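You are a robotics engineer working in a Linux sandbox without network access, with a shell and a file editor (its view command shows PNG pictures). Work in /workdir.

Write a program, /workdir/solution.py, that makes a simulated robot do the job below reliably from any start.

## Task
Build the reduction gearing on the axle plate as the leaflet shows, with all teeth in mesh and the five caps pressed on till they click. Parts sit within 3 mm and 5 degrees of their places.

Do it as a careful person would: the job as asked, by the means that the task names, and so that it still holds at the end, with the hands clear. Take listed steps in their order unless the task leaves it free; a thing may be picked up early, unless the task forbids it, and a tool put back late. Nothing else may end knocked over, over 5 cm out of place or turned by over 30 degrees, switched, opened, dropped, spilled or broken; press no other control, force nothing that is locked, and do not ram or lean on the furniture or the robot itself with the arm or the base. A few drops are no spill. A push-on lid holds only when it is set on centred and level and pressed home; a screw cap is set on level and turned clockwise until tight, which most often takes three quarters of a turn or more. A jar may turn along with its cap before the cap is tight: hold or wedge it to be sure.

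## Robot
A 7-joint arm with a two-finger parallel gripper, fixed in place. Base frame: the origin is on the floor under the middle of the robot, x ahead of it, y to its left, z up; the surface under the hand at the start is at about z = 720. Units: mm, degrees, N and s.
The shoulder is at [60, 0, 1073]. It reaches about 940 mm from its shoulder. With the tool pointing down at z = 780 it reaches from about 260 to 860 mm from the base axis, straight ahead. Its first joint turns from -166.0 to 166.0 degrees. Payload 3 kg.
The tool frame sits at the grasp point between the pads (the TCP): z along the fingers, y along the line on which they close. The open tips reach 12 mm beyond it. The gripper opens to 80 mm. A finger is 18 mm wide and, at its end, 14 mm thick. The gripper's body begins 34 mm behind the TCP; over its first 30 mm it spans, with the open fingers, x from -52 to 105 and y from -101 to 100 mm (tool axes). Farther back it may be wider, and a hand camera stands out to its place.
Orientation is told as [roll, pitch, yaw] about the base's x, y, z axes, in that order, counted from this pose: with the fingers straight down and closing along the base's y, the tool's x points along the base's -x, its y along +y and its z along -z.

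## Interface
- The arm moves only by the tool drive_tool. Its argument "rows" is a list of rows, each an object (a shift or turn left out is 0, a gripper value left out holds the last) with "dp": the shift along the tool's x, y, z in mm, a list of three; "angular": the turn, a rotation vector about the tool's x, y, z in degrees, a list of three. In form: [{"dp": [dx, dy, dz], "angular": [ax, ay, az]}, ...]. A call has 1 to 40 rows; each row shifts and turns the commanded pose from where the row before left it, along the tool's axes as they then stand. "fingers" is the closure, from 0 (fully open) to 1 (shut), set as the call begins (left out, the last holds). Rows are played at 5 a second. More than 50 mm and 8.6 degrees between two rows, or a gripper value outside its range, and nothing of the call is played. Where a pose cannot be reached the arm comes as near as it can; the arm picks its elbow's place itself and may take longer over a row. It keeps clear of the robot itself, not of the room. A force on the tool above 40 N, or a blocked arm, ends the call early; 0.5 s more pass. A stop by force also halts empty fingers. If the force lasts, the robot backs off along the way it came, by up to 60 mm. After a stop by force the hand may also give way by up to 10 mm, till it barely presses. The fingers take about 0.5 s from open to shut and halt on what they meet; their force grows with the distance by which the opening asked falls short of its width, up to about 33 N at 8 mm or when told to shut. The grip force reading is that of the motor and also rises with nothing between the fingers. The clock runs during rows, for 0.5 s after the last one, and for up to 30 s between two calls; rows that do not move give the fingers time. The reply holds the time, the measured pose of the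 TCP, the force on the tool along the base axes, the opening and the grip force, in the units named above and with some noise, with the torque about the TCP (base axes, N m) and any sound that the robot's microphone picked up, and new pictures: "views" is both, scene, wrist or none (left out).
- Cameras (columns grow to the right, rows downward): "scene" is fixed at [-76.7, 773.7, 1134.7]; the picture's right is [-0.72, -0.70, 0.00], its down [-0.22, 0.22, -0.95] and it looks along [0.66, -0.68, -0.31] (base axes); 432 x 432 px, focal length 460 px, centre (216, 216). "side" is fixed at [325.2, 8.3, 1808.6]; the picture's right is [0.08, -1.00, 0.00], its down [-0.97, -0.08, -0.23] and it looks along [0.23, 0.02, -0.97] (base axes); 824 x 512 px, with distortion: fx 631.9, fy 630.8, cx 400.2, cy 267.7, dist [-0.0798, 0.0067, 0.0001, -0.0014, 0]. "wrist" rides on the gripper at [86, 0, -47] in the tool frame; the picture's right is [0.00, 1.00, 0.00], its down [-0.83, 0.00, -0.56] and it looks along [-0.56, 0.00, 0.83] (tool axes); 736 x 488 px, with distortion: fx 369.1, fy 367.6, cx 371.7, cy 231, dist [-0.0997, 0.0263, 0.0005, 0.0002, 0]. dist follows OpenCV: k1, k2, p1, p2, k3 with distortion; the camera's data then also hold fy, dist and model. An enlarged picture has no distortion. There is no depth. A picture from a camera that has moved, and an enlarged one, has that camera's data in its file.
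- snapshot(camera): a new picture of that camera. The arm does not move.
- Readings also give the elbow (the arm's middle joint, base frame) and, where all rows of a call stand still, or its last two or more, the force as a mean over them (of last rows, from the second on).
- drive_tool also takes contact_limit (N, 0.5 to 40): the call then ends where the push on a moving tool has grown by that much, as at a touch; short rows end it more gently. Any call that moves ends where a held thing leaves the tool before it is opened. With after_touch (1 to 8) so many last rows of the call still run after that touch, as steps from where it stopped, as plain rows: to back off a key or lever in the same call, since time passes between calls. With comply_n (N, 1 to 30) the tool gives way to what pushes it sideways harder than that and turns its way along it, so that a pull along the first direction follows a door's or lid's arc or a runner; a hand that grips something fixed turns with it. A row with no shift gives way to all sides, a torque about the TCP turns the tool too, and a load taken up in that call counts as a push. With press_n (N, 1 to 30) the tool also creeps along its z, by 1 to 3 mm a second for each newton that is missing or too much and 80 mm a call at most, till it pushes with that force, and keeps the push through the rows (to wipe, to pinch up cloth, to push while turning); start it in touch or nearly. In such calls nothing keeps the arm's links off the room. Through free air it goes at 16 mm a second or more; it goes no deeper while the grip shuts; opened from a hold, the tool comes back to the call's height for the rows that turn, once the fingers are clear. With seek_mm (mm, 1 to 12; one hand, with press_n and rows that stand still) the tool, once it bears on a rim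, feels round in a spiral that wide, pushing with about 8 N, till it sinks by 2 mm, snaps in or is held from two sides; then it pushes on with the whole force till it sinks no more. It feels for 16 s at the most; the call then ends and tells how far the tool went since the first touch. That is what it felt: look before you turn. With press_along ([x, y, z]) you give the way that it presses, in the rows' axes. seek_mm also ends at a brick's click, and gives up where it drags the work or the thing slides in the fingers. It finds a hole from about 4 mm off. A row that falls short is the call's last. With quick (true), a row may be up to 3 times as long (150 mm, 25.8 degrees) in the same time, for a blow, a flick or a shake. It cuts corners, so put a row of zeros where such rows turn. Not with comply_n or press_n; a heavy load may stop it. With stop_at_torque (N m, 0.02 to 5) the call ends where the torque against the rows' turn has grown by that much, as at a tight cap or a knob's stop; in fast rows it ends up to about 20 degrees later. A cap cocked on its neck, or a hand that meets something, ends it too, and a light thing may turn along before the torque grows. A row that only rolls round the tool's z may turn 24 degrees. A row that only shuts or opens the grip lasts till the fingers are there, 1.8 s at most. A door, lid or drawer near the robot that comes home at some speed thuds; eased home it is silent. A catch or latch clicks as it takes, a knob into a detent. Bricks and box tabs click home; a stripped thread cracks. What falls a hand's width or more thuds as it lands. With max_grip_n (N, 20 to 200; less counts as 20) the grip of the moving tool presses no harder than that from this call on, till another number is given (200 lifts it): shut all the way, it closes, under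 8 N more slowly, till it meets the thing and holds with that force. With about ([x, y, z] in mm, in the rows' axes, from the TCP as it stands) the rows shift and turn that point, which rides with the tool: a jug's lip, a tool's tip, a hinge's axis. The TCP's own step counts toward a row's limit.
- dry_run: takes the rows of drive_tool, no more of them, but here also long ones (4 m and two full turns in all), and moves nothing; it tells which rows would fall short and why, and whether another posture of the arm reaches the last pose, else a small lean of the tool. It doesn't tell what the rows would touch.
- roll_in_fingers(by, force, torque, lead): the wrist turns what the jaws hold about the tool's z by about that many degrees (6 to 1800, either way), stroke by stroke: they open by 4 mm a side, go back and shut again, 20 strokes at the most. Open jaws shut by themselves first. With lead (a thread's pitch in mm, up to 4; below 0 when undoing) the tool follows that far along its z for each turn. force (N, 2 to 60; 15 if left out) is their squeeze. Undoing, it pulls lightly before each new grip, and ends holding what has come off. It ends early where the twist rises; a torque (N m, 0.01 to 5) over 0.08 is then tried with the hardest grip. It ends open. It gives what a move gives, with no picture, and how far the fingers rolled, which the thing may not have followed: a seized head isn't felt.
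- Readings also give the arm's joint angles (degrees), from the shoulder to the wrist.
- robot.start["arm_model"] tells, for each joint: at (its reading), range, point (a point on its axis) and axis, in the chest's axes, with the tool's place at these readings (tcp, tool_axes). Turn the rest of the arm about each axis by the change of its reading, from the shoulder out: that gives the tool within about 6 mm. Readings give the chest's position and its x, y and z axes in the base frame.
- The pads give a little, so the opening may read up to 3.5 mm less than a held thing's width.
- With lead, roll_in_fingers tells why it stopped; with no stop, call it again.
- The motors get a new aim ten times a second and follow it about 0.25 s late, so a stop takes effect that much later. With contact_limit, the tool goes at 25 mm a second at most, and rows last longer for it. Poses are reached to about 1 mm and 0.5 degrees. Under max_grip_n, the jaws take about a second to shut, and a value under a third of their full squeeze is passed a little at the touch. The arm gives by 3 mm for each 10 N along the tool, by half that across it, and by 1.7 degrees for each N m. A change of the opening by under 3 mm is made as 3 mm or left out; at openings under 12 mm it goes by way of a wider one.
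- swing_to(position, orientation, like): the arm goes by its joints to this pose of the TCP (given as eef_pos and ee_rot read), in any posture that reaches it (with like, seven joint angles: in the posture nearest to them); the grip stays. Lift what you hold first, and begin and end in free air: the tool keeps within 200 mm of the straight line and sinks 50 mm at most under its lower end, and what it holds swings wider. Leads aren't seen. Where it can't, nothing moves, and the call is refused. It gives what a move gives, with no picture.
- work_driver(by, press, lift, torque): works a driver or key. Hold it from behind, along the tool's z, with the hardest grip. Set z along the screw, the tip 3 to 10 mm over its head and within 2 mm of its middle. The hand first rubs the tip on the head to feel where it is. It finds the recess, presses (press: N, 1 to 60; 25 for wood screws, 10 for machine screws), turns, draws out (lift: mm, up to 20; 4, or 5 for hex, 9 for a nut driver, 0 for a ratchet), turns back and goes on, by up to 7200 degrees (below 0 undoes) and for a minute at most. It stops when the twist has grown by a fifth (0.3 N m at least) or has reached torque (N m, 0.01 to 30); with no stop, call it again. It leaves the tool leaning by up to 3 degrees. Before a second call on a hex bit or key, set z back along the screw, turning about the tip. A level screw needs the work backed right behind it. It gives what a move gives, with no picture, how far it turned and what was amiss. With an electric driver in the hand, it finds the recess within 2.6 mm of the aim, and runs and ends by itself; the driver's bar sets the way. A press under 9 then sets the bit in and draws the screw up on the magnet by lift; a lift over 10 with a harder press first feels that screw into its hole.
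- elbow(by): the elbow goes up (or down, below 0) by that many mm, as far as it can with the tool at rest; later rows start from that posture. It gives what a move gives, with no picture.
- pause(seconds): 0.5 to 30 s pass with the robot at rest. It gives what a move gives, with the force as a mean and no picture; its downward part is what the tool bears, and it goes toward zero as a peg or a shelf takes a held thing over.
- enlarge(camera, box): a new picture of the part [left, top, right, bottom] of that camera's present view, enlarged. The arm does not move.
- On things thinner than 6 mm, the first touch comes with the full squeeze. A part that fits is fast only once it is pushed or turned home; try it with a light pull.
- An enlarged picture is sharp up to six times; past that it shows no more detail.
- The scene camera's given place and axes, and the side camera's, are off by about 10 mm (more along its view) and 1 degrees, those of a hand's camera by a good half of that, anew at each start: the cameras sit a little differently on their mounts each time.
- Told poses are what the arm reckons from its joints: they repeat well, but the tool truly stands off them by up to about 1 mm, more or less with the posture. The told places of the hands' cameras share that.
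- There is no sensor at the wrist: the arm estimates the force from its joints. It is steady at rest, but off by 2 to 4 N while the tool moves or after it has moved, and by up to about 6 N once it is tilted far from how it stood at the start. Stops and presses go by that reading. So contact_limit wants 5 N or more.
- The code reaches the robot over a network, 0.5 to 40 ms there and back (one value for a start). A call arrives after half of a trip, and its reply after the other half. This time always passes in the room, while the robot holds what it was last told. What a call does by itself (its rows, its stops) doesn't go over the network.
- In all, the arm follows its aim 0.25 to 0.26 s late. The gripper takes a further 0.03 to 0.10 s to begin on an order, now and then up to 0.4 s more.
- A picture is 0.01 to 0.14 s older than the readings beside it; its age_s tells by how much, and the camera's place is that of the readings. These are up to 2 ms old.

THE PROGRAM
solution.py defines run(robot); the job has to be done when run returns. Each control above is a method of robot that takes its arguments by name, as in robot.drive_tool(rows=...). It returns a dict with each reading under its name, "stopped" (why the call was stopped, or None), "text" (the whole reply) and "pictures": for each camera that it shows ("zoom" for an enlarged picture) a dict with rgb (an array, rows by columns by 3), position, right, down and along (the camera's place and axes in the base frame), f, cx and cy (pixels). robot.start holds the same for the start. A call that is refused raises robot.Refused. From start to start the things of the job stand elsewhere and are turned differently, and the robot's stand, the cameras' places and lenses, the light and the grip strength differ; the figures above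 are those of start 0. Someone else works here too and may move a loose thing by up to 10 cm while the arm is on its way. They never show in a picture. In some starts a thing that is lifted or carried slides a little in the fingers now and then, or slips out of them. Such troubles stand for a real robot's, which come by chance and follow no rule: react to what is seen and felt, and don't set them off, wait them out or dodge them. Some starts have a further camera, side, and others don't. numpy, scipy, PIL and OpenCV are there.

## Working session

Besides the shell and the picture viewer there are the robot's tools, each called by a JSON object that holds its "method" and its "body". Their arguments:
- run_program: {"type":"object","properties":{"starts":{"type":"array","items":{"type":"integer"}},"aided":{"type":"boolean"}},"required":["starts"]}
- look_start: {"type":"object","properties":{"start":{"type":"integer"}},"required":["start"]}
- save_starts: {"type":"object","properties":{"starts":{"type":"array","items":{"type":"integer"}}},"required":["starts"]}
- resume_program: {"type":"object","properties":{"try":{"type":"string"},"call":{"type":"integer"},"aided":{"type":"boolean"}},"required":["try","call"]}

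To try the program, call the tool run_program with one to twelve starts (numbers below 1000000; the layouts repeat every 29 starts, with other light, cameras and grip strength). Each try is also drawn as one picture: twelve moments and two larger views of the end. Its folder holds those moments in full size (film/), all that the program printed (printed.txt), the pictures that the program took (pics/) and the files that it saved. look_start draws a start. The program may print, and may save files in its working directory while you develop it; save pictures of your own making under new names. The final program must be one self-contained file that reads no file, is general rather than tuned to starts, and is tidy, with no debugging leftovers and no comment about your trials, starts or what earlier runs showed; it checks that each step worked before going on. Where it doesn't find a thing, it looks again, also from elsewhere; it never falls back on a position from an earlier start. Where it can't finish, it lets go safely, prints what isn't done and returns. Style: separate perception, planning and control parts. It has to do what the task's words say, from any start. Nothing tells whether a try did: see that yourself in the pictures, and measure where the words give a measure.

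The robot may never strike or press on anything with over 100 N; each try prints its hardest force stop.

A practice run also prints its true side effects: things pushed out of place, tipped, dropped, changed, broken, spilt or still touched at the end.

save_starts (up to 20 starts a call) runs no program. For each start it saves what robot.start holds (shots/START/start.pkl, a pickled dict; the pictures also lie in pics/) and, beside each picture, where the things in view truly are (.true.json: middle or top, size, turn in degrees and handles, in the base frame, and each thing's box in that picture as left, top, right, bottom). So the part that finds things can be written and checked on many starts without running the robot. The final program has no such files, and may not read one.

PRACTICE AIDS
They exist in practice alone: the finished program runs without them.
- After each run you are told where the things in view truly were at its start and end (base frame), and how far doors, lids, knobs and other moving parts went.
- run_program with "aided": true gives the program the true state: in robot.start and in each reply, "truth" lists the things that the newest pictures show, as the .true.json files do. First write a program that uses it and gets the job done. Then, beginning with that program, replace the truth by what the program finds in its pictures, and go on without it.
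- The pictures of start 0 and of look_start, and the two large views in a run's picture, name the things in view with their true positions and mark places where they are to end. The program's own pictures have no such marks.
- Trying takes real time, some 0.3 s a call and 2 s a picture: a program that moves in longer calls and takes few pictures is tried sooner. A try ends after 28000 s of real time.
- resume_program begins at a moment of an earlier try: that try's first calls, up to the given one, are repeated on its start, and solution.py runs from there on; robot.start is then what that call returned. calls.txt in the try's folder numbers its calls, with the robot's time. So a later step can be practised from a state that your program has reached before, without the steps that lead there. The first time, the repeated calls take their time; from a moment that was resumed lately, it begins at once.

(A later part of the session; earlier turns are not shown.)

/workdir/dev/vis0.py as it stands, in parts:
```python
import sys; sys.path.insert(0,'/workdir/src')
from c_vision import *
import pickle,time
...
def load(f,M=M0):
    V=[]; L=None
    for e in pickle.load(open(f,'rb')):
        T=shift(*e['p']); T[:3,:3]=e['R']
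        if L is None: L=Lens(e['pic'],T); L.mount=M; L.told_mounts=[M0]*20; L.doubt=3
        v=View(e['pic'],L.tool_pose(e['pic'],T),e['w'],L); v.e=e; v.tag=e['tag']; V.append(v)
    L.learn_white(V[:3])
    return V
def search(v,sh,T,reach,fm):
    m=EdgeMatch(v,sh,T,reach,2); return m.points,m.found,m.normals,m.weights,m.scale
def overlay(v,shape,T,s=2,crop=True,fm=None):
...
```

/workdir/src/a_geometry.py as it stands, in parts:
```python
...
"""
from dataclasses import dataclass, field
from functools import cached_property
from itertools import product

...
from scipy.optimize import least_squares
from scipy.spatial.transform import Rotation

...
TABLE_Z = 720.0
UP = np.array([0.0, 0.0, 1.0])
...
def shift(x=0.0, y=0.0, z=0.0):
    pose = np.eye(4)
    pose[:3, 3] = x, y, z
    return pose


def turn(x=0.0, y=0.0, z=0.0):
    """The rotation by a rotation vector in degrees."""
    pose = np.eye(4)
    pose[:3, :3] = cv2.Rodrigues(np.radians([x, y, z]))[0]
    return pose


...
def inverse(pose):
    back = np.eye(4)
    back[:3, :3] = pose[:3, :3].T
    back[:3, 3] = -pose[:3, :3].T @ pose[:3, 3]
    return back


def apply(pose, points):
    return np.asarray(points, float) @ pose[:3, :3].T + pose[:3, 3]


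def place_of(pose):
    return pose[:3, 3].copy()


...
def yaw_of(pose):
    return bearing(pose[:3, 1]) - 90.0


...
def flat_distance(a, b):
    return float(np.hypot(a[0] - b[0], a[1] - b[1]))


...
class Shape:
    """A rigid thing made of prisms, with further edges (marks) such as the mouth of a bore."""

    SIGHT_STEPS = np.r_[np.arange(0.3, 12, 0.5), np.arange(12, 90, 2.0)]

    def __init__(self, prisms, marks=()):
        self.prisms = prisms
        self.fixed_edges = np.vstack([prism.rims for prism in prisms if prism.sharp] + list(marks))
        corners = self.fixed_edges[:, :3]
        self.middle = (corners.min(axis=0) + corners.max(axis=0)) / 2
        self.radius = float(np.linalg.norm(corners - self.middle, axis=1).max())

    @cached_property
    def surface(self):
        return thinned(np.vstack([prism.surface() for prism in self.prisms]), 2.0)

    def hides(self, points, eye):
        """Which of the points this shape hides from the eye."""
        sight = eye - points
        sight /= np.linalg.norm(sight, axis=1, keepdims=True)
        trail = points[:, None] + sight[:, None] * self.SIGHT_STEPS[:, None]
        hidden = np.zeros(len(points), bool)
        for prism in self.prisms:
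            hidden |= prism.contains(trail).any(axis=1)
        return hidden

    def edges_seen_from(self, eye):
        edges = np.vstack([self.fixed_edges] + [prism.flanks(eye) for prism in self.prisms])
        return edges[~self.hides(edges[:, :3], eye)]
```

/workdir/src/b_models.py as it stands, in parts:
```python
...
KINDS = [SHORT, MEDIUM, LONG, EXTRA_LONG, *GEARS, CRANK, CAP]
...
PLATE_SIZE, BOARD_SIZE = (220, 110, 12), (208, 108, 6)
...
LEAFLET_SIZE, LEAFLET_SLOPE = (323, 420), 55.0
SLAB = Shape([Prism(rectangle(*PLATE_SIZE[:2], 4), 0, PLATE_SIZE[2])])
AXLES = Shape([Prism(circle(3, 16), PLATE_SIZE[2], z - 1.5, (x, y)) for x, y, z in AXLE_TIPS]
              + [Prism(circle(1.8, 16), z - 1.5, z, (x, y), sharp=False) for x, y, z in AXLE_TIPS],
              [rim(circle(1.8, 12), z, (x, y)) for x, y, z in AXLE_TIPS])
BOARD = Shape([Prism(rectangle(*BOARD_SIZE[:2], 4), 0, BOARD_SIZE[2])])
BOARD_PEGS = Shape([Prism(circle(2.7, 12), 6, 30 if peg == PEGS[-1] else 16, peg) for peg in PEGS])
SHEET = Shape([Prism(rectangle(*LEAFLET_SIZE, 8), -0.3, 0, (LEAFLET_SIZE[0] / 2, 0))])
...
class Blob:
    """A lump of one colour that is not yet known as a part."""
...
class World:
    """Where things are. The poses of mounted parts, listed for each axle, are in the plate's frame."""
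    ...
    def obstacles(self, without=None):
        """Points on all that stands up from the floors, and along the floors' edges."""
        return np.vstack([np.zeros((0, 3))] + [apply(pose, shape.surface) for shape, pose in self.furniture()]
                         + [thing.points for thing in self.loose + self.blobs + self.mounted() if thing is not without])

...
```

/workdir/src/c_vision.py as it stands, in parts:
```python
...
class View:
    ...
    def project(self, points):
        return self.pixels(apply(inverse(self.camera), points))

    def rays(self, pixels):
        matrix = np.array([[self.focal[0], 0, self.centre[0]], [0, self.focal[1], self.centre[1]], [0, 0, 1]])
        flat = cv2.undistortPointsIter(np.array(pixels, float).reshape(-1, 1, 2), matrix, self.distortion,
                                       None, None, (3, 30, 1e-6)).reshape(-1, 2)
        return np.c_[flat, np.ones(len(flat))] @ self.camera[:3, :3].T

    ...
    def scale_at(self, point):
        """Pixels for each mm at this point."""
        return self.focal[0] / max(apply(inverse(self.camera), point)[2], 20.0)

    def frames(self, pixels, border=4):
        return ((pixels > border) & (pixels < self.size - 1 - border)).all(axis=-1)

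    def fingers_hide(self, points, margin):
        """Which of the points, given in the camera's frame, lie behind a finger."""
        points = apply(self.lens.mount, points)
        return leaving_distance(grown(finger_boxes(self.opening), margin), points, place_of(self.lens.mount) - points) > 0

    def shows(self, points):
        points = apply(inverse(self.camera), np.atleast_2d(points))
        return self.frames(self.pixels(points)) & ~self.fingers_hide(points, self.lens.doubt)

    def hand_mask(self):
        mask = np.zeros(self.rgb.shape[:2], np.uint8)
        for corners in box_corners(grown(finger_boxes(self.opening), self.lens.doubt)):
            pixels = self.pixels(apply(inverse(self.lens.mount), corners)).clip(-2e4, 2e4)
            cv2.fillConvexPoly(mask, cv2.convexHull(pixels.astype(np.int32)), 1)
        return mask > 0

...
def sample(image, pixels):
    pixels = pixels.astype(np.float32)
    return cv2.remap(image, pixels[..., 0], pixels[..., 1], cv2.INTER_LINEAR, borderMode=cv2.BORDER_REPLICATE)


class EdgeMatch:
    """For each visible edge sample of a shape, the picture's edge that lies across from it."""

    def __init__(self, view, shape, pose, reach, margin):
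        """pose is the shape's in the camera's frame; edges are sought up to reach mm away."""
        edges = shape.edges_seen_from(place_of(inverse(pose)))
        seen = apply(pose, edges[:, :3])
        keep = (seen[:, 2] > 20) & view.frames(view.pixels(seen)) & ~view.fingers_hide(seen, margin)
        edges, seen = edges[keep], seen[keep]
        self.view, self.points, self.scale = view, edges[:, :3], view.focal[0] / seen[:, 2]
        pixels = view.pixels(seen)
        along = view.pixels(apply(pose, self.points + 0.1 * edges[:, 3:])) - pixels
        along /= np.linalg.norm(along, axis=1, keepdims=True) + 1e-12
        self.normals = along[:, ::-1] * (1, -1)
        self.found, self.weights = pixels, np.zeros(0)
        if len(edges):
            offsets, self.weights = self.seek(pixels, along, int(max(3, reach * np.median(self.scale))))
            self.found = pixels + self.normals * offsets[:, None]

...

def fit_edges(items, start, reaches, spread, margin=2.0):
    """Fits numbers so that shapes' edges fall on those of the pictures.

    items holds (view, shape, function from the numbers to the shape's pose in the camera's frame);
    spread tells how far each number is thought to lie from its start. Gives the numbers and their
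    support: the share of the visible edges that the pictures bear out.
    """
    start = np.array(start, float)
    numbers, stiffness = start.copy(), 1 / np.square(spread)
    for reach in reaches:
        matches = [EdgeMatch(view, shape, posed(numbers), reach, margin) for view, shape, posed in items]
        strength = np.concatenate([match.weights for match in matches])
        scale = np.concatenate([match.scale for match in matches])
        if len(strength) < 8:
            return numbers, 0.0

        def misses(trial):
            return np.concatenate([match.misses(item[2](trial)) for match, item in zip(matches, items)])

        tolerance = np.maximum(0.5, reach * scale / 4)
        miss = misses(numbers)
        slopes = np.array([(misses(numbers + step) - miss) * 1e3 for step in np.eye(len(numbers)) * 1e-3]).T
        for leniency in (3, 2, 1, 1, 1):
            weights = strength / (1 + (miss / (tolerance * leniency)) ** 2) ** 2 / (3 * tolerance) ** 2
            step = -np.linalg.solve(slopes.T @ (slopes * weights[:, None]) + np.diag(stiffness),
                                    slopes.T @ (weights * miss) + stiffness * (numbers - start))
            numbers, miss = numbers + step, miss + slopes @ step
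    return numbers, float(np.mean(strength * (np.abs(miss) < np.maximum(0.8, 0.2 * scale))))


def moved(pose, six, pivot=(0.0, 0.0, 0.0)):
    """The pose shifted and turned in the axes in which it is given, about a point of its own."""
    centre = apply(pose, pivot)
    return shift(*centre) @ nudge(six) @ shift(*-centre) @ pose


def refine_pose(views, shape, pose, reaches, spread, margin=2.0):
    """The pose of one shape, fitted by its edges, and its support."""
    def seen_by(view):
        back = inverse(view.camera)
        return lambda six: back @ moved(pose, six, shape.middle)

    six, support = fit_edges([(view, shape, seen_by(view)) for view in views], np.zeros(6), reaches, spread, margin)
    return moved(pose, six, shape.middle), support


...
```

{"method": "run_program", "body": {"starts": [3,6,7,11,13], "aided": true}}

```text
start 3: the program ran to its end; ended at 125 s after 90 calls; force stops 0; side effects: none; picture: runs/016_start3/film.png
truly, at the start (base frame, mm): axle plate middle [486.0, 275.0, 756.0], turned 1.0 degrees; short spacer middle [544.0, 130.0, 725.0], turned -127.0 degrees; short spacer middle [701.0, 273.0, 725.0], turned -19.0 degrees; medium spacer middle [642.0, 609.0, 729.0], turned 0.0 degrees; long spacer middle [501.0, 427.0, 733.0], turned 16.0 degrees; extra long spacer middle [437.0, 371.0, 737.0], turned -153.0 degrees; hand crank middle [811.0, 461.0, 749.0], turned 58.0 degrees; red gear middle [493.0, 146.0, 727.0], turned -180.0 degrees; yellow gear middle [754.0, -67.0, 727.0], turned -30.0 degrees; green gear middle [506.0, -45.0, 727.0], turned 131.0 degrees; blue gear middle [617.0, -200.0, 727.0], turned -117.0 degrees; axle cap middle [731.0, 375.0, 727.0], turned 124.0 degrees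; axle cap middle [637.0, 75.0, 727.0], turned 126.0 degrees; axle cap middle [726.0, 204.0, 727.0], turned -128.0 degrees; axle cap middle [663.0, -117.0, 727.0], turned -112.0 degrees; axle cap middle [403.0, -5.0, 727.0], turned 73.0 degrees
truly, at the end (base frame, mm): axle plate middle [486.0, 275.0, 756.0], turned 1.0 degrees; short spacer middle [544.0, 130.0, 725.0], turned -127.0 degrees; short spacer middle [701.0, 273.0, 725.0], turned -19.0 degrees; medium spacer middle [642.0, 609.0, 729.0], turned 0.0 degrees; long spacer middle [501.0, 427.0, 733.0], turned 16.0 degrees; extra long spacer middle [437.0, 371.0, 737.0], turned -153.0 degrees; hand crank middle [811.0, 461.0, 749.0], turned 58.0 degrees; red gear middle [493.0, 146.0, 727.0], turned -180.0 degrees; yellow gear middle [754.0, -67.0, 727.0], turned -30.0 degrees; green gear middle [506.0, -45.0, 727.0], turned 131.0 degrees; blue gear middle [617.0, -200.0, 727.0], turned -117.0 degrees; axle cap middle [731.0, 375.0, 727.0], turned 124.0 degrees; axle cap middle [637.0, 75.0, 727.0], turned 126.0 degrees; axle cap middle [726.0, 204.0, 727.0], turned -128.0 degrees; axle cap middle [663.0, -117.0, 727.0], turned -112.0 degrees; axle cap middle [403.0, -5.0, 727.0], turned 73.0 degrees

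start 6: the program ran to its end; ended at 120 s after 90 calls; force stops 0; side effects: none; picture: runs/016_start6/film.png
truly, at the start (base frame, mm): axle plate middle [602.0, 143.0, 756.0], turned -86.0 degrees; short spacer middle [540.0, 443.0, 727.0], turned 77.0 degrees; short spacer middle [461.0, 157.0, 725.0], turned 22.0 degrees; medium spacer middle [797.0, 236.0, 729.0], turned 171.0 degrees; long spacer middle [565.0, 294.0, 733.0], turned -28.0 degrees; extra long spacer middle [512.0, 55.0, 737.0], turned 130.0 degrees; hand crank middle [754.0, 340.0, 749.0], turned -42.0 degrees; red gear middle [734.0, -141.0, 727.0], turned -98.0 degrees; yellow gear middle [724.0, 25.0, 727.0], turned 0.0 degrees; green gear middle [674.0, -250.0, 727.0], turned 5.0 degrees; blue gear middle [744.0, 151.0, 727.0], turned -130.0 degrees; axle cap middle [783.0, -50.0, 727.0], turned -4.0 degrees; axle cap middle [699.0, 306.0, 727.0], turned 80.0 degrees; axle cap middle [422.0, -87.0, 727.0], turned -12.0 degrees; axle cap middle [752.0, -61.0, 727.0], turned -88.0 degrees; axle cap middle [533.0, -97.0, 727.0], turned 36.0 degrees
truly, at the end (base frame, mm): axle plate middle [602.0, 143.0, 756.0], turned -86.0 degrees; short spacer middle [461.0, 157.0, 725.0], turned 22.0 degrees; medium spacer middle [797.0, 236.0, 729.0], turned 171.0 degrees; long spacer middle [565.0, 294.0, 733.0], turned -28.0 degrees; extra long spacer middle [512.0, 55.0, 737.0], turned 130.0 degrees; hand crank middle [754.0, 340.0, 749.0], turned -42.0 degrees; red gear middle [734.0, -141.0, 727.0], turned -98.0 degrees; yellow gear middle [724.0, 25.0, 727.0], turned 0.0 degrees; green gear middle [674.0, -250.0, 727.0], turned 5.0 degrees; blue gear middle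 [744.0, 151.0, 727.0], turned -130.0 degrees; axle cap middle [783.0, -50.0, 727.0], turned -4.0 degrees; axle cap middle [699.0, 306.0, 727.0], turned 80.0 degrees; axle cap middle [422.0, -87.0, 727.0], turned -12.0 degrees; axle cap middle [752.0, -61.0, 727.0], turned -88.0 degrees; axle cap middle [533.0, -97.0, 727.0], turned 36.0 degrees

start 7: the program ran to its end; ended at 120 s after 89 calls; force stops 0; side effects: none; picture: runs/016_start7/film.png
truly, at the start (base frame, mm): axle plate middle [649.0, 114.0, 756.0], turned -89.0 degrees; short spacer middle [741.0, 195.0, 725.0], turned 154.0 degrees; short spacer middle [795.0, 422.0, 725.0], turned 51.0 degrees; medium spacer middle [573.0, 444.0, 729.0], turned 175.0 degrees; long spacer middle [486.0, 425.0, 733.0], turned -18.0 degrees; extra long spacer middle [730.0, 434.0, 743.0], turned 154.0 degrees; hand crank middle [625.0, 398.0, 755.0], turned 4.0 degrees; red gear middle [467.0, 122.0, 727.0], turned -36.0 degrees; yellow gear middle [762.0, 85.0, 727.0], turned -144.0 degrees; green gear middle [739.0, -96.0, 727.0], turned -78.0 degrees; blue gear middle [485.0, -48.0, 727.0], turned -146.0 degrees; axle cap middle [795.0, -124.0, 727.0], turned 98.0 degrees; axle cap middle [716.0, -168.0, 727.0], turned 90.0 degrees; axle cap middle [809.0, 218.0, 727.0], turned 176.0 degrees; axle cap middle [555.0, -109.0, 727.0], turned -106.0 degrees; axle cap middle [695.0, -323.0, 727.0], turned 133.0 degrees
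truly, at the end (base frame, mm): axle plate middle [649.0, 114.0, 756.0], turned -89.0 degrees; short spacer middle [741.0, 195.0, 725.0], turned 154.0 degrees; short spacer middle [795.0, 422.0, 725.0], turned 51.0 degrees; medium spacer middle [573.0, 444.0, 729.0], turned 175.0 degrees; long spacer middle [486.0, 425.0, 733.0], turned -18.0 degrees; extra long spacer middle [730.0, 434.0, 743.0], turned 154.0 degrees; hand crank middle [625.0, 398.0, 755.0], turned 4.0 degrees; red gear middle [467.0, 122.0, 727.0], turned -36.0 degrees; yellow gear middle [762.0, 85.0, 727.0], turned -144.0 degrees; green gear middle [739.0, -96.0, 727.0], turned -78.0 degrees; blue gear middle [485.0, -48.0, 727.0], turned -146.0 degrees; axle cap middle [795.0, -124.0, 727.0], turned 98.0 degrees; axle cap middle [716.0, -168.0, 727.0], turned 90.0 degrees; axle cap middle [809.0, 218.0, 727.0], turned 176.0 degrees; axle cap middle [555.0, -109.0, 727.0], turned -106.0 degrees; axle cap middle [695.0, -323.0, 727.0], turned 133.0 degrees

start 11: the program ran to its end; ended at 124 s after 90 calls; force stops 0; side effects: none; picture: runs/016_start11/film.png
truly, at the start (base frame, mm): axle plate middle [458.0, 205.0, 756.0], turned 7.0 degrees; short spacer middle [507.0, 451.0, 725.0], turned -108.0 degrees; short spacer middle [580.0, 367.0, 731.0], turned 108.0 degrees; medium spacer middle [770.0, 232.0, 729.0], turned -20.0 degrees; long spacer middle [624.0, 225.0, 733.0], turned -103.0 degrees; extra long spacer middle [566.0, 304.0, 737.0], turned -122.0 degrees; hand crank middle [692.0, 457.0, 733.0], turned -137.0 degrees; red gear middle [788.0, -133.0, 727.0], turned 88.0 degrees; yellow gear middle [608.0, -145.0, 727.0], turned 8.0 degrees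; green gear middle [813.0, -62.0, 727.0], turned -86.0 degrees; blue gear middle [470.0, -6.0, 727.0], turned -169.0 degrees; axle cap middle [668.0, 242.0, 727.0], turned 46.0 degrees; axle cap middle [627.0, 185.0, 727.0], turned 48.0 degrees; axle cap middle [594.0, -88.0, 727.0], turned 97.0 degrees; axle cap middle [520.0, -112.0, 727.0], turned 68.0 degrees; axle cap middle [740.0, -57.0, 727.0], turned 106.0 degrees
truly, at the end (base frame, mm): axle plate middle [458.0, 205.0, 756.0], turned 7.0 degrees; short spacer middle [507.0, 451.0, 725.0], turned -108.0 degrees; short spacer middle [580.0, 367.0, 731.0], turned 108.0 degrees; medium spacer middle [770.0, 232.0, 729.0], turned -20.0 degrees; long spacer middle [624.0, 225.0, 733.0], turned -103.0 degrees; extra long spacer middle [566.0, 304.0, 737.0], turned -122.0 degrees; hand crank middle [692.0, 457.0, 733.0], turned -137.0 degrees; red gear middle [788.0, -133.0, 727.0], turned 88.0 degrees; yellow gear middle [608.0, -145.0, 727.0], turned 8.0 degrees; green gear middle [813.0, -62.0, 727.0], turned -86.0 degrees; blue gear middle [470.0, -6.0, 727.0], turned -169.0 degrees; axle cap middle [668.0, 242.0, 727.0], turned 46.0 degrees; axle cap middle [627.0, 185.0, 727.0], turned 48.0 degrees; axle cap middle [594.0, -88.0, 727.0], turned 97.0 degrees; axle cap middle [520.0, -112.0, 727.0], turned 68.0 degrees; axle cap middle [740.0, -57.0, 727.0], turned 106.0 degrees

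start 13: the program ran to its end; ended at 117 s after 90 calls; force stops 0; side effects: none; picture: runs/016_start13/film.png
truly, at the start (base frame, mm): axle plate middle [573.0, -54.0, 756.0], turned 8.0 degrees; short spacer middle [893.0, 264.0, 725.0], turned -7.0 degrees; short spacer middle [531.0, 237.0, 725.0], turned -14.0 degrees; medium spacer middle [776.0, 75.0, 729.0], turned 58.0 degrees; long spacer middle [717.0, 87.0, 733.0], turned -124.0 degrees; extra long spacer middle [669.0, 402.0, 737.0], turned 118.0 degrees; hand crank middle [845.0, 296.0, 749.0], turned 82.0 degrees; red gear middle [699.0, -393.0, 727.0], turned 111.0 degrees; yellow gear middle [618.0, -420.0, 727.0], turned -115.0 degrees; green gear middle [742.0, -267.0, 727.0], turned 132.0 degrees; blue gear middle [792.0, -67.0, 727.0], turned 25.0 degrees; axle cap middle [848.0, 82.0, 727.0], turned -15.0 degrees; axle cap middle [792.0, 5.0, 727.0], turned -63.0 degrees; axle cap middle [854.0, -24.0, 727.0], turned -67.0 degrees; axle cap middle [815.0, -288.0, 727.0], turned -13.0 degrees; axle cap middle [813.0, -211.0, 727.0], turned 104.0 degrees
truly, at the end (base frame, mm): axle plate middle [573.0, -54.0, 756.0], turned 8.0 degrees; short spacer middle [893.0, 264.0, 725.0], turned -7.0 degrees; medium spacer middle [776.0, 75.0, 729.0], turned 58.0 degrees; long spacer middle [717.0, 87.0, 733.0], turned -124.0 degrees; extra long spacer middle [669.0, 402.0, 737.0], turned 118.0 degrees; hand crank middle [845.0, 296.0, 749.0], turned 82.0 degrees; red gear middle [699.0, -393.0, 727.0], turned 111.0 degrees; yellow gear middle [618.0, -420.0, 727.0], turned -115.0 degrees; green gear middle [742.0, -267.0, 727.0], turned 132.0 degrees; blue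 gear middle [792.0, -67.0, 727.0], turned 25.0 degrees; axle cap middle [848.0, 82.0, 727.0], turned -15.0 degrees; axle cap middle [792.0, 5.0, 727.0], turned -63.0 degrees; axle cap middle [854.0, -24.0, 727.0], turned -67.0 degrees; axle cap middle [815.0, -288.0, 727.0], turned -13.0 degrees; axle cap middle [813.0, -211.0, 727.0], turned 104.0 degrees; leaflet middle [1009.0, 0.0, 853.0], turned -90.0 degrees
```

```bash
cd /workdir && python - <<'EOF'
p='/workdir/src/c_vision.py'; s=open(p).read()
s=s[:s.index("def refine_pose(")]
s=s.replace('''    @cached_property
    def balanced(self):''','''    def covered_by(self, points, margin):
        """Where the picture shows a thing with these points on it, or its surroundings up to margin mm."""
        empty = np.ones(self.rgb.shape[:2], np.uint8)
        pixels = self.project(points)
        framed = self.frames(pixels, 0)
        if not framed.any():
            return empty == 0
        columns, rows = np.rint(pixels[framed]).astype(int).T
        empty[rows, columns] = 0
        return cv2.distanceTransform(empty, cv2.DIST_L2, 3) < margin * self.scale_at(points[framed].mean(axis=0))

    def mask(self, tint, world):
        """Where a part's colour shows. Pale brass and yellow look like wood, so they count off the board only."""
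        if tint != "yellow":
            return self.tints[tint]
        board = np.zeros(self.rgb.shape[:2], np.uint8)
        if world.board is not None:
            hull = cv2.convexHull(self.project(apply(world.board, BOARD.surface)).clip(-2e4, 2e4).astype(np.int32))
            cv2.polylines(cv2.fillConvexPoly(board, hull, 1), [hull], True, 1, int(3 + 2 * self.scale_at(place_of(world.board))))
        return self.tints["yellow"] | (self.tints["wood"] & (board == 0))

    @cached_property
    def balanced(self):''')
s=s.replace('''class EdgeMatch:
''','''def edge_pixels(view, edges, poses):
    """Where edge samples lie in the picture and how they run, at one or many poses in the camera's frame."""
    turns, places = np.swapaxes(poses[..., :3, :3], -1, -2), poses[..., None, :3, 3]
    pixels = view.pixels(edges[:, :3] @ turns + places)
    along = view.pixels((edges[:, :3] + 0.1 * edges[:, 3:]) @ turns + places) - pixels
    return pixels, along / (np.linalg.norm(along, axis=-1, keepdims=True) + 1e-12)


def visible_edges(view, shape, pose):
    """The edge samples of a shape, at this pose in the camera's frame, that the view can show."""
    edges = shape.edges_seen_from(place_of(inverse(pose)))
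    seen = apply(pose, edges[:, :3])
    return edges[(seen[:, 2] > 20) & view.frames(view.pixels(seen)) & ~view.fingers_hide(seen, 0.5)]


def best_by_edges(views, shape, poses, tolerance):
    """Of many similar poses, the one at which the shape's edges meet the most contrast."""
    poses = np.array(poses)
    evidence = np.zeros(len(poses))
    for view in views:
        seen = inverse(view.camera) @ poses
        edges = visible_edges(view, shape, seen[len(seen) // 2])
        if len(edges):
            stride = len(edges) // 400 + 1
            pixels, along = edge_pixels(view, edges[::stride], seen)
            across = along[..., ::-1] * (1, -1) * max(1.0, tolerance * view.scale_at(place_of(poses[0])))
            contrast = np.linalg.norm(sample(view.smooth, pixels + across) - sample(view.smooth, pixels - across), axis=2)
            evidence += stride * (contrast / (contrast + 25)).sum(axis=1)
    return poses[np.argmax(evidence)]


class EdgeMatch:
''')
a=s.index("    def __init__(self, view, shape, pose, reach, margin):"); b=s.index("        self.normals = along")
s=s[:a]+'''    def __init__(self, view, shape, pose, reach):
        """pose is the shape's in the camera's frame; edges are sought up to reach mm away."""
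        edges = visible_edges(view, shape, pose)
        self.view, self.points = view, edges[:, :3]
        self.scale = view.focal[0] / apply(pose, self.points)[:, 2]
        pixels, along = edge_pixels(view, edges, pose)
'''+s[b:]
a=s.index("def fit_edges("); b=s.index("def moved(")
s=s[:a]+s[b:]
s+='''def refine_pose(views, shape, pose, reaches, spread):
    """Fits a shape's pose so that its edges fall on those of the pictures.

    spread tells how far it may be off in each of its three shifts and three turns. Gives the pose
    and its support: the share of the visible edges that the pictures bear out.
    """
    six, stiffness = np.zeros(6), 1 / np.square(np.maximum(spread, 1e-3))
    backs = [inverse(view.camera) for view in views]
    for reach in reaches:
        matches = [EdgeMatch(view, shape, back @ moved(pose, six, shape.middle), reach) for view, back in zip(views, backs)]
        strength = np.concatenate([match.weights for match in matches])
        scale = np.concatenate([match.scale for match in matches])
        if len(strength) < 8:
            return pose, 0.0

        def misses(trial):
            posed = moved(pose, trial, shape.middle)
            return np.concatenate([match.misses(back @ posed) for match, back in zip(matches, backs)])

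        tolerance = np.maximum(0.5, reach * scale / 4)
        miss = misses(six)
        slopes = np.array([(misses(six + step) - miss) * 1e3 for step in np.eye(6) * 1e-3]).T
        for leniency in (3, 2, 1, 1, 1):
            weights = strength / (1 + (miss / (tolerance * leniency)) ** 2) ** 2 / (3 * tolerance) ** 2
            step = -np.linalg.solve(slopes.T @ (slopes * weights[:, None]) + np.diag(stiffness),
                                    slopes.T @ (weights * miss) + stiffness * six)
            six, miss = six + step, miss + slopes @ step
    return moved(pose, six, shape.middle), float(np.mean(strength * (np.abs(miss) < np.maximum(0.8, 0.3 * scale))))


class Outline:
    """The patch of one colour around a point of a view, with which silhouettes are compared."""

    SCALE = 3.0

    def __init__(self, view, mask, unknown, point, radius):
        self.view, self.back = view, inverse(view.camera)
        self.factor = self.SCALE / view.scale_at(point)
        side = int(2 * radius * self.SCALE)
        self.origin = view.project(point) * self.factor - side / 2
        warp = np.c_[np.eye(2) * self.factor, -self.origin]
        self.known = cv2.warpAffine((~(unknown | view.hand_mask())).astype(np.float32), warp, (side, side))
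        self.mask = cv2.warpAffine(mask.astype(np.float32), warp, (side, side)) * self.known

    def draw(self, shape, pose):
        """The silhouette of the shape's coloured prisms, and where it can be compared with the patch."""
        coloured, other = np.zeros((2, *self.mask.shape), np.uint8)
        for prism in shape.prisms:
            pixels = self.view.pixels(apply(self.back @ pose, prism.corners)) * self.factor - self.origin
            pixels = np.rint(pixels.clip(-2e3, 2e3) * 16).astype(np.int32)
            for piece in prism.pieces:
                cv2.fillConvexPoly(coloured if prism.tinted else other, cv2.convexHull(pixels[piece]), 1, cv2.LINE_8, 4)
        return coloured, self.known * (1 - other * coloured)

    def shrunk(self, image, pixel):
        side = max(8, int(len(image) / (pixel * self.SCALE)))
        return cv2.resize(image.astype(np.float32), (side, side), interpolation=cv2.INTER_AREA)

    def difference(self, shape, pose, blur):
        drawn, known = self.draw(shape, pose)
        return cv2.GaussianBlur(self.shrunk((drawn - self.mask) * known, blur), (0, 0), 1.0).ravel() * blur

    def overlap(self, shape, pose):
        """The most that the silhouette, shifted a little, covers of the patch, less what it covers beside it."""
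        drawn = self.shrunk(self.draw(shape, pose)[0], 1.0)[8:-8, 8:-8]
        return float(cv2.matchTemplate(self.shrunk(2 * self.mask - self.known, 1.0), drawn, cv2.TM_CCORR).max())

    def agreement(self, shape, pose):
        """Near 1 where the colour fills the silhouette and ends at its border."""
        drawn, known = self.draw(shape, pose)
        around = cv2.dilate(drawn, cv2.getStructuringElement(cv2.MORPH_ELLIPSE, (9, 9))) - drawn
        border = cv2.erode(drawn, np.ones((3, 3))) - cv2.erode(drawn, np.ones((7, 7)))

        def filled(region):
            return float((self.mask * known * region).sum() / ((known * region).sum() + 10))

        return min(filled(border), filled(drawn) + 0.08) - filled(around)


def fit_outline(outlines, shape, pose, spread, blurs):
    """The pose near this one whose silhouettes cover the patches best; what has no spread stays."""
    spread = np.array(spread, float)
    free = np.flatnonzero(spread)
    steps = np.diag([0.7, 0.7, 0.7, 3.0, 3.0, 3.0])[free]
    six, stiffness = np.zeros(6), 1 / spread[free] ** 2
    for blur in blurs:
        def gap(trial):
            posed = moved(pose, trial, shape.middle)
            return np.concatenate([outline.difference(shape, posed, blur) for outline in outlines])

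        slopes = np.array([(gap(six + step) - gap(six - step)) / (2 * step.sum()) for step in steps]).T
        step = np.linalg.solve(slopes.T @ slopes + np.diag(stiffness + 1e-3), slopes.T @ gap(six) + stiffness * six[free])
        six[free] -= step / max(1.0, np.abs(step / steps.sum(axis=1)).max() / 8)
    return moved(pose, six, shape.middle)
'''
open(p,'w').write(s)
EOF
cat > src/d_finding.py <<'EOF'
from c_vision import *  # BUILD


# ======================================================================================
# Perception: finding the things
# ======================================================================================

GRID_STEP = 3.0
GRID = np.stack(np.meshgrid(np.arange(190, 980, GRID_STEP), np.arange(-620, 780, GRID_STEP), [0.0], indexing="ij"),
                axis=-1)[:, :, 0].astype(np.float32)


def triangulate(first, second):
    """The points of the room whose patterns both views show."""
    (keys_a, marks_a), (keys_b, marks_b) = first.features, second.features
    if min(len(keys_a), len(keys_b)) < 2:
        return np.zeros((0, 3))
    pairs = [best for best, other in cv2.BFMatcher().knnMatch(marks_a, marks_b, k=2) if best.distance < 0.8 * other.distance]
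    if not pairs:
        return np.zeros((0, 3))
    rays_a = first.rays([keys_a[pair.queryIdx].pt for pair in pairs])
    rays_b = second.rays([keys_b[pair.trainIdx].pt for pair in pairs])
    base, normals = place_of(second.camera) - place_of(first.camera), np.cross(rays_a, rays_b)
    sizes = np.linalg.norm(normals, axis=1) + 1e-9
    depths = (np.cross(base, rays_b) * normals).sum(axis=1) / sizes ** 2
    meet = (np.abs(normals @ base) / sizes < 4) & (sizes > 0.2) & (depths > 100)
    return (place_of(first.camera) + rays_a * depths[:, None])[meet]


def find_leaflet(views):
    """The pose of the leaflet, as the sloping sheet on which most patterns lie, or None."""
    points = np.vstack([triangulate(*pair) for pair in combinations(views, 2)])
    heights = points[:, 2] - TABLE_Z
    points = points[(heights > 12) & (heights < 260) & (points[:, 0] < 1200)]
    most, leaflet = 25, None
    for yaw in np.arange(-30, 30, 0.5):
        local = apply(turn(z=-yaw), points)
        feet = local[:, 0] - (local[:, 2] - TABLE_Z) / np.tan(np.radians(LEAFLET_SLOPE))
        near = np.abs(feet - np.arange(600, 1100)[:, None]) < 3
        on_sheet = near[np.argmax(near.sum(axis=1))]
        if on_sheet.sum() > most:
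            most, middle = on_sheet.sum(), np.percentile(local[on_sheet, 1], (1, 99)).mean()
            leaflet = turn(z=yaw) @ shift(feet[on_sheet].mean(), middle, TABLE_Z)
    if leaflet is None:
        return None
    slope = turn(y=-LEAFLET_SLOPE)
    trials = [leaflet @ shift(x, y) @ slope for x in (-3, 0, 3) for y in range(-45, 46, 2)]
    return best_by_edges(views, SHEET, trials, 2.0) @ inverse(slope)


def mean_over_views(views, images, z):
    """For each cell of the table's grid at height z, the mean of what the views show, and how many do."""
    total = 0.0
    for view, image in zip(views, images):
        pixels = view.project(GRID + (0, 0, z)).astype(np.float32)
        total = total + cv2.remap(image, pixels, None, cv2.INTER_LINEAR)
    return total[..., :-1] / np.maximum(total[..., -1:], 1), total[..., -1]


def beside_hand(view, layers):
    """The layers as one image that is blank on the fingers, with a last layer that tells where it isn't."""
    seen = ~view.hand_mask()
    return np.dstack([layer * seen for layer in layers] + [seen]).astype(np.float32)


def find_slab(views, likeness, size, slab, pins):
    """The pose of a flat slab with pins, which stands out from the table by likeness(view), or None."""
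    level = mean_over_views(views, [beside_hand(view, [likeness(view)]) for view in views], TABLE_Z + size[2])[0][..., 0]
    cells = np.mgrid[-48:49, -48:49, :1].transpose(1, 2, 3, 0)[:, :, 0] * GRID_STEP
    most, pose = 0.25, None
    for yaw in range(0, 180, 3):
        outside = (np.abs(apply(turn(z=-yaw), cells))[..., :2] - np.divide(size[:2], 2)).max(axis=2)
        inner, ring = outside < 0, (outside >= 0) & (outside < 14)
        score = cv2.filter2D(level, -1, inner / inner.sum() - ring / ring.sum())
        if score.max() > most:
            most, pose = score.max(), shift(*GRID.reshape(-1, 3)[np.argmax(score), :2], TABLE_Z) @ turn(z=yaw)
    if pose is None:
        return None
    pose = refine_pose(views, slab, pose, (8, 6, 4, 3), (9, 9, 0, 0, 0, 4))[0]
    return best_by_edges(views, pins, [pose, pose @ turn(z=180)], 2.0)


def blueness(view):
    red, green, blue = cv2.split(cv2.GaussianBlur(view.balanced, (0, 0), 1.5))
    return ((2 * blue - red - green) / (red + green + blue + 0.1) / 0.05).clip(-0.2, 1)


def find_plate(views):
    return find_slab(views, blueness, PLATE_SIZE, SLAB, AXLES)


def find_board(views):
    return find_slab(views, lambda view: view.tints["wood"], BOARD_SIZE, BOARD, BOARD_PEGS)


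def find_blobs(views, world):
    """The lumps of space above the floors that nearly all views show in one of the parts' colours."""
    tints = sorted({kind.tint for kind in KINDS})
    images = [beside_hand(view, [ndimage.binary_closing(view.mask(tint, world), iterations=2) for tint in tints])
              for view in views]
    heights = np.arange(TABLE_Z + 2, TABLE_Z + 90, GRID_STEP)
    floor, filled = world.floor(GRID, margin=5), []
    for z in heights:
        share, count = mean_over_views(views, images, z)
        filled.append((share > 0.7) & ((count > 1.9) & (z > floor + 1))[..., None])
    filled = np.array(filled)
    fixed = KDTree(replace(world, loose=[], blobs=[]).obstacles())
    blobs = []
    for number, tint in enumerate(tints):
        cells = np.argwhere(filled[..., number])
        points = GRID[cells[:, 1], cells[:, 2]] + np.outer(heights[cells[:, 0]], UP)
        filled[(*cells[fixed.query(points)[0] < 3.0].T, number)] = False
        labels = ndimage.label(filled[..., number])[0][tuple(cells.T)]
        sizes = np.bincount(labels)
        blobs += [Blob(tint, points[labels == label]) for label in np.flatnonzero((sizes >= 12) & (sizes < 3000)) if label]
    return blobs
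EOF
sed -i 's/from dataclasses import dataclass, field/from dataclasses import dataclass, field, replace/; s/from itertools import product/from itertools import combinations, product/; s/from scipy.spatial.transform/from scipy.spatial import KDTree\nfrom scipy.spatial.transform/' src/a_geometry.py
python - <<'EOF'
p='/workdir/src/c_vision.py'; s=open(p).read()
s=s.replace('''    @cached_property
    def balanced(self):''','''    @cached_property
    def features(self):
        grey = cv2.cvtColor(self.rgb, cv2.COLOR_RGB2GRAY)
        return cv2.SIFT_create(1500).detectAndCompute(grey, (~self.hand_mask()).astype(np.uint8))

    @cached_property
    def balanced(self):''')
open(p,'w').write(s)
s=open('/workdir/dev/vis0.py').read().replace('from c_vision import *','from d_finding import *').replace('reach,2)','reach)')
open('/workdir/dev/vis0.py','w').write(s)
EOF
cat > dev/t7.py <<'EOF'
from vis0 import *
for st in (3,6,7,11,13):
    A=load(f'runs/016_start{st}/log.pkl'); V=[v for v in A if v.tag=='survey']; T=A[0].e['all']; A[0].lens.doubt=12
    w=World(); t0=time.time(); w.leaflet=find_leaflet(V[3:]); t1=time.time(); w.plate=find_plate(V); w.board=find_board(V); t2=time.time(); B=find_blobs(V,w); t3=time.time()
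    print(st,np.diff([t0,t1,t2,t3]),[(p[:2,3].round(),round(yaw_of(p),1)) for p in (w.leaflet,w.plate,w.board)],[(t['centre'][:2],t['yaw']) for t in T if t['name'] in('leaflet','axle plate','peg board')])
    o=[]
    for b in B:
        t=min(T,key=lambda t:flat_distance(t['centre'],b.middle)); d=flat_distance(t['centre'],b.middle)
        o.append(f"{b.tint[:3]}{len(b.points)}:"+(f"{t['name'][:6]} {d:.0f}" if d<20 else f"FALSE{b.middle.round()}"))
    print('  ',' '.join(o))
EOF
python dev/t7.py
```

```text
3 [0.53 1.46 3.12] [(array([775., 204.]), -0.5), (array([476., 279.]), 0.1), (array([613., 460.]), -91.1)] [([486.0, 275.0], 1.0)]
   bla106:axle c 11 bla126:axle c 13 bla99:axle c 12 bla119:axle c 12 bla1092:hand c 14 bla131:axle c 7 bla2904:FALSE[785. 297. 782.] blu2945:blue g 16 blu163:FALSE[800.  61. 777.] blu156:FALSE[807. 253. 790.] gre899:FALSE[486. -41. 742.] gre219:green  11 gre21:FALSE[810.  82. 787.] gre19:FALSE[815. 281. 789.] red1159:red ge 9 red41:FALSE[809. 120. 784.] red49:FALSE[811. 321. 788.] yel461:extra  7 yel448:long s 7 yel213:short  10 yel629:medium 12 yel207:short  13 yel2618:FALSE[733. -59. 743.] yel48:FALSE[971. -70. 763.] yel100:FALSE[963. -53. 769.] yel196:FALSE[789. 449. 781.] yel45:FALSE[948. -71. 771.] yel12:FALSE[802. 254. 772.] yel27:FALSE[803. 103. 779.] yel215:FALSE[803. 296. 785.] yel252:FALSE[930. -24. 790.] yel12:FALSE[926. -49. 786.] yel25:FALSE[777. 267. 797.] yel37:FALSE[776. 299. 804.] yel47:FALSE[896. -22. 802.]
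6 [0.73 1.66 2.69] [(array([813., 192.]), 1.5), (array([603., 146.]), -86.2), (array([607., 450.]), -99.5)] [([602.0, 143.0], -86.0)]
   bla126:axle c 5 bla118:axle c 3 bla125:axle c 6 bla144:axle c 4 bla1108:hand c 2 bla147:axle c 5 bla27:FALSE[534.  97. 757.] bla23:FALSE[847.  69. 779.] bla49:FALSE[845. 260. 796.] blu2663:blue g 12 blu217:FALSE[839.  54. 774.] blu177:FALSE[841. 246. 788.] gre2093:green  11 gre70:FALSE[848.  71. 786.] gre15:FALSE[848. 273. 786.] red1372:red ge 9 red172:FALSE[844. 110. 782.] red43:FALSE[844. 313. 785.] yel155:short  5 yel360:extra  5 yel129:short  6 yel360:long s 4 yel2176:yellow 11 yel314:medium 7 yel17:FALSE[ 549. -561.  733.] yel22:FALSE[ 545. -547.  745.] yel139:FALSE[735. 357. 775.] yel130:FALSE[839.  95. 773.] yel14:FALSE[838. 245. 770.] yel151:FALSE[839. 291. 782.] yel17:FALSE[974. -57. 784.] yel37:FALSE[812. 259. 794.] yel32:FALSE[818. 277. 793.] yel35:FALSE[944. -32. 799.]
7 [0.58 1.45 2.54] [(array([832., 164.]), -2.5), (array([649., 116.]), -89.7), (array([687., 413.]), -97.0)] [([649.0, 114.0], -89.0)]
   bla26:axle c 6 bla20:axle c 10 bla15:axle c 4 bla26:axle c 1 bla490:hand c 12 bla15:hand c 9 bla22:FALSE[870. 297. 778.] bla36:FALSE[850.  35. 783.] bla136:FALSE[808. 195. 800.] bla18:FALSE[859. 286. 790.] bla43:FALSE[871. 304. 797.] bla14:FALSE[826. 192. 795.] blu1418:blue g 8 blu90:FALSE[846.  28. 767.] gre1638:green  20 gre28:FALSE[858.  45. 780.] red310:red ge 5 red96:FALSE[855.  80. 779.] yel231:long s 2 yel219:medium 3 yel57:short  1 yel1147:yellow 11 yel320:extra  5 yel64:short  2 yel32:FALSE[865. 259. 776.] yel13:FALSE[974. -62. 781.] yel16:FALSE[958. -64. 785.] yel12:FALSE[842. 266. 791.] yel18:FALSE[882. 323. 798.]
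11 [0.54 1.49 2.74] [(array([802., 198.]), -1.5), (array([457., 202.]), 7.6), (array([619., 448.]), -90.4)] [([458.0, 205.0], 7.0)]
   bla61:axle c 4 bla134:axle c 4 bla86:axle c 3 bla87:axle c 4 bla1144:hand c 14 bla102:axle c 6 bla79:FALSE[647. 454. 781.] bla16:FALSE[838. 267. 785.] bla14:FALSE[810. 300. 802.] bla33:FALSE[976. 418. 806.] bla13:FALSE[806. 260. 807.] bla19:FALSE[907. 517. 807.] blu1822:blue g 9 blu269:FALSE[817.  55. 771.] blu163:FALSE[828. 246. 780.] gre1390:green  15 gre48:FALSE[826.  76. 782.] red1049:red ge 11 red92:FALSE[827. 111. 776.] red73:FALSE[831. 314. 777.] yel136:short  7 yel981:FALSE[ 536. -544.  741.] yel443:extra  2 yel1789:yellow 7 yel310:long s 3 yel120:FALSE[718. 452. 732.] yel292:FALSE[ 732. -457.  738.] yel29:FALSE[ 740. -454.  724.] yel250:medium 4 yel71:short  3 yel337:FALSE[ 591. -116.  763.] yel27:FALSE[818.  92. 761.] yel145:FALSE[827. 292. 774.] yel30:FALSE[824.  96. 770.] yel12:FALSE[796. 259. 789.] yel16:FALSE[848. 353. 796.] yel16:FALSE[861. 374. 809.]
13 [0.47 1.51 2.83] [(array([901.,  -9.]), 2.0), (array([578., -58.]), 9.1), (array([724., 246.]), -90.2)] [([573.0, -54.0], 8.0)]
   bla36:axle c 4 bla39:axle c 4 bla52:axle c 1 bla1217:hand c 6 bla58:axle c 4 bla75:axle c 1 bla13:FALSE[924.  69. 776.] bla18:FALSE[885. -76. 782.] bla38:FALSE[929.  68. 788.] bla77:FALSE[858.  20. 804.] bla15:FALSE[ 880. -147.  808.] bla19:FALSE[976. 395. 808.] bla30:FALSE[976. 413. 807.] blu1589:blue g 9 blu125:FALSE[ 922. -146.  762.] blu300:FALSE[917.  49. 786.] blu12:FALSE[891.  41. 805.] gre1261:green  10 gre12:FALSE[ 934. -127.  775.] gre17:FALSE[927.  73. 782.] red1324:red ge 13 red56:FALSE[929. -82. 774.] red45:FALSE[924. 112. 780.] yel69:short  6 yel377:extra  8 yel272:long s 7 yel169:medium 6 yel80:short  8 yel174:FALSE[851. 272. 761.]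 yel98:FALSE[ 921. -100.  762.] yel17:FALSE[918.  46. 765.] yel273:FALSE[915.  92. 780.] yel13:FALSE[893.  55. 785.] yel45:FALSE[882. -49. 790.] yel20:FALSE[708. 749. 794.] yel15:FALSE[937. 151. 800.]
```

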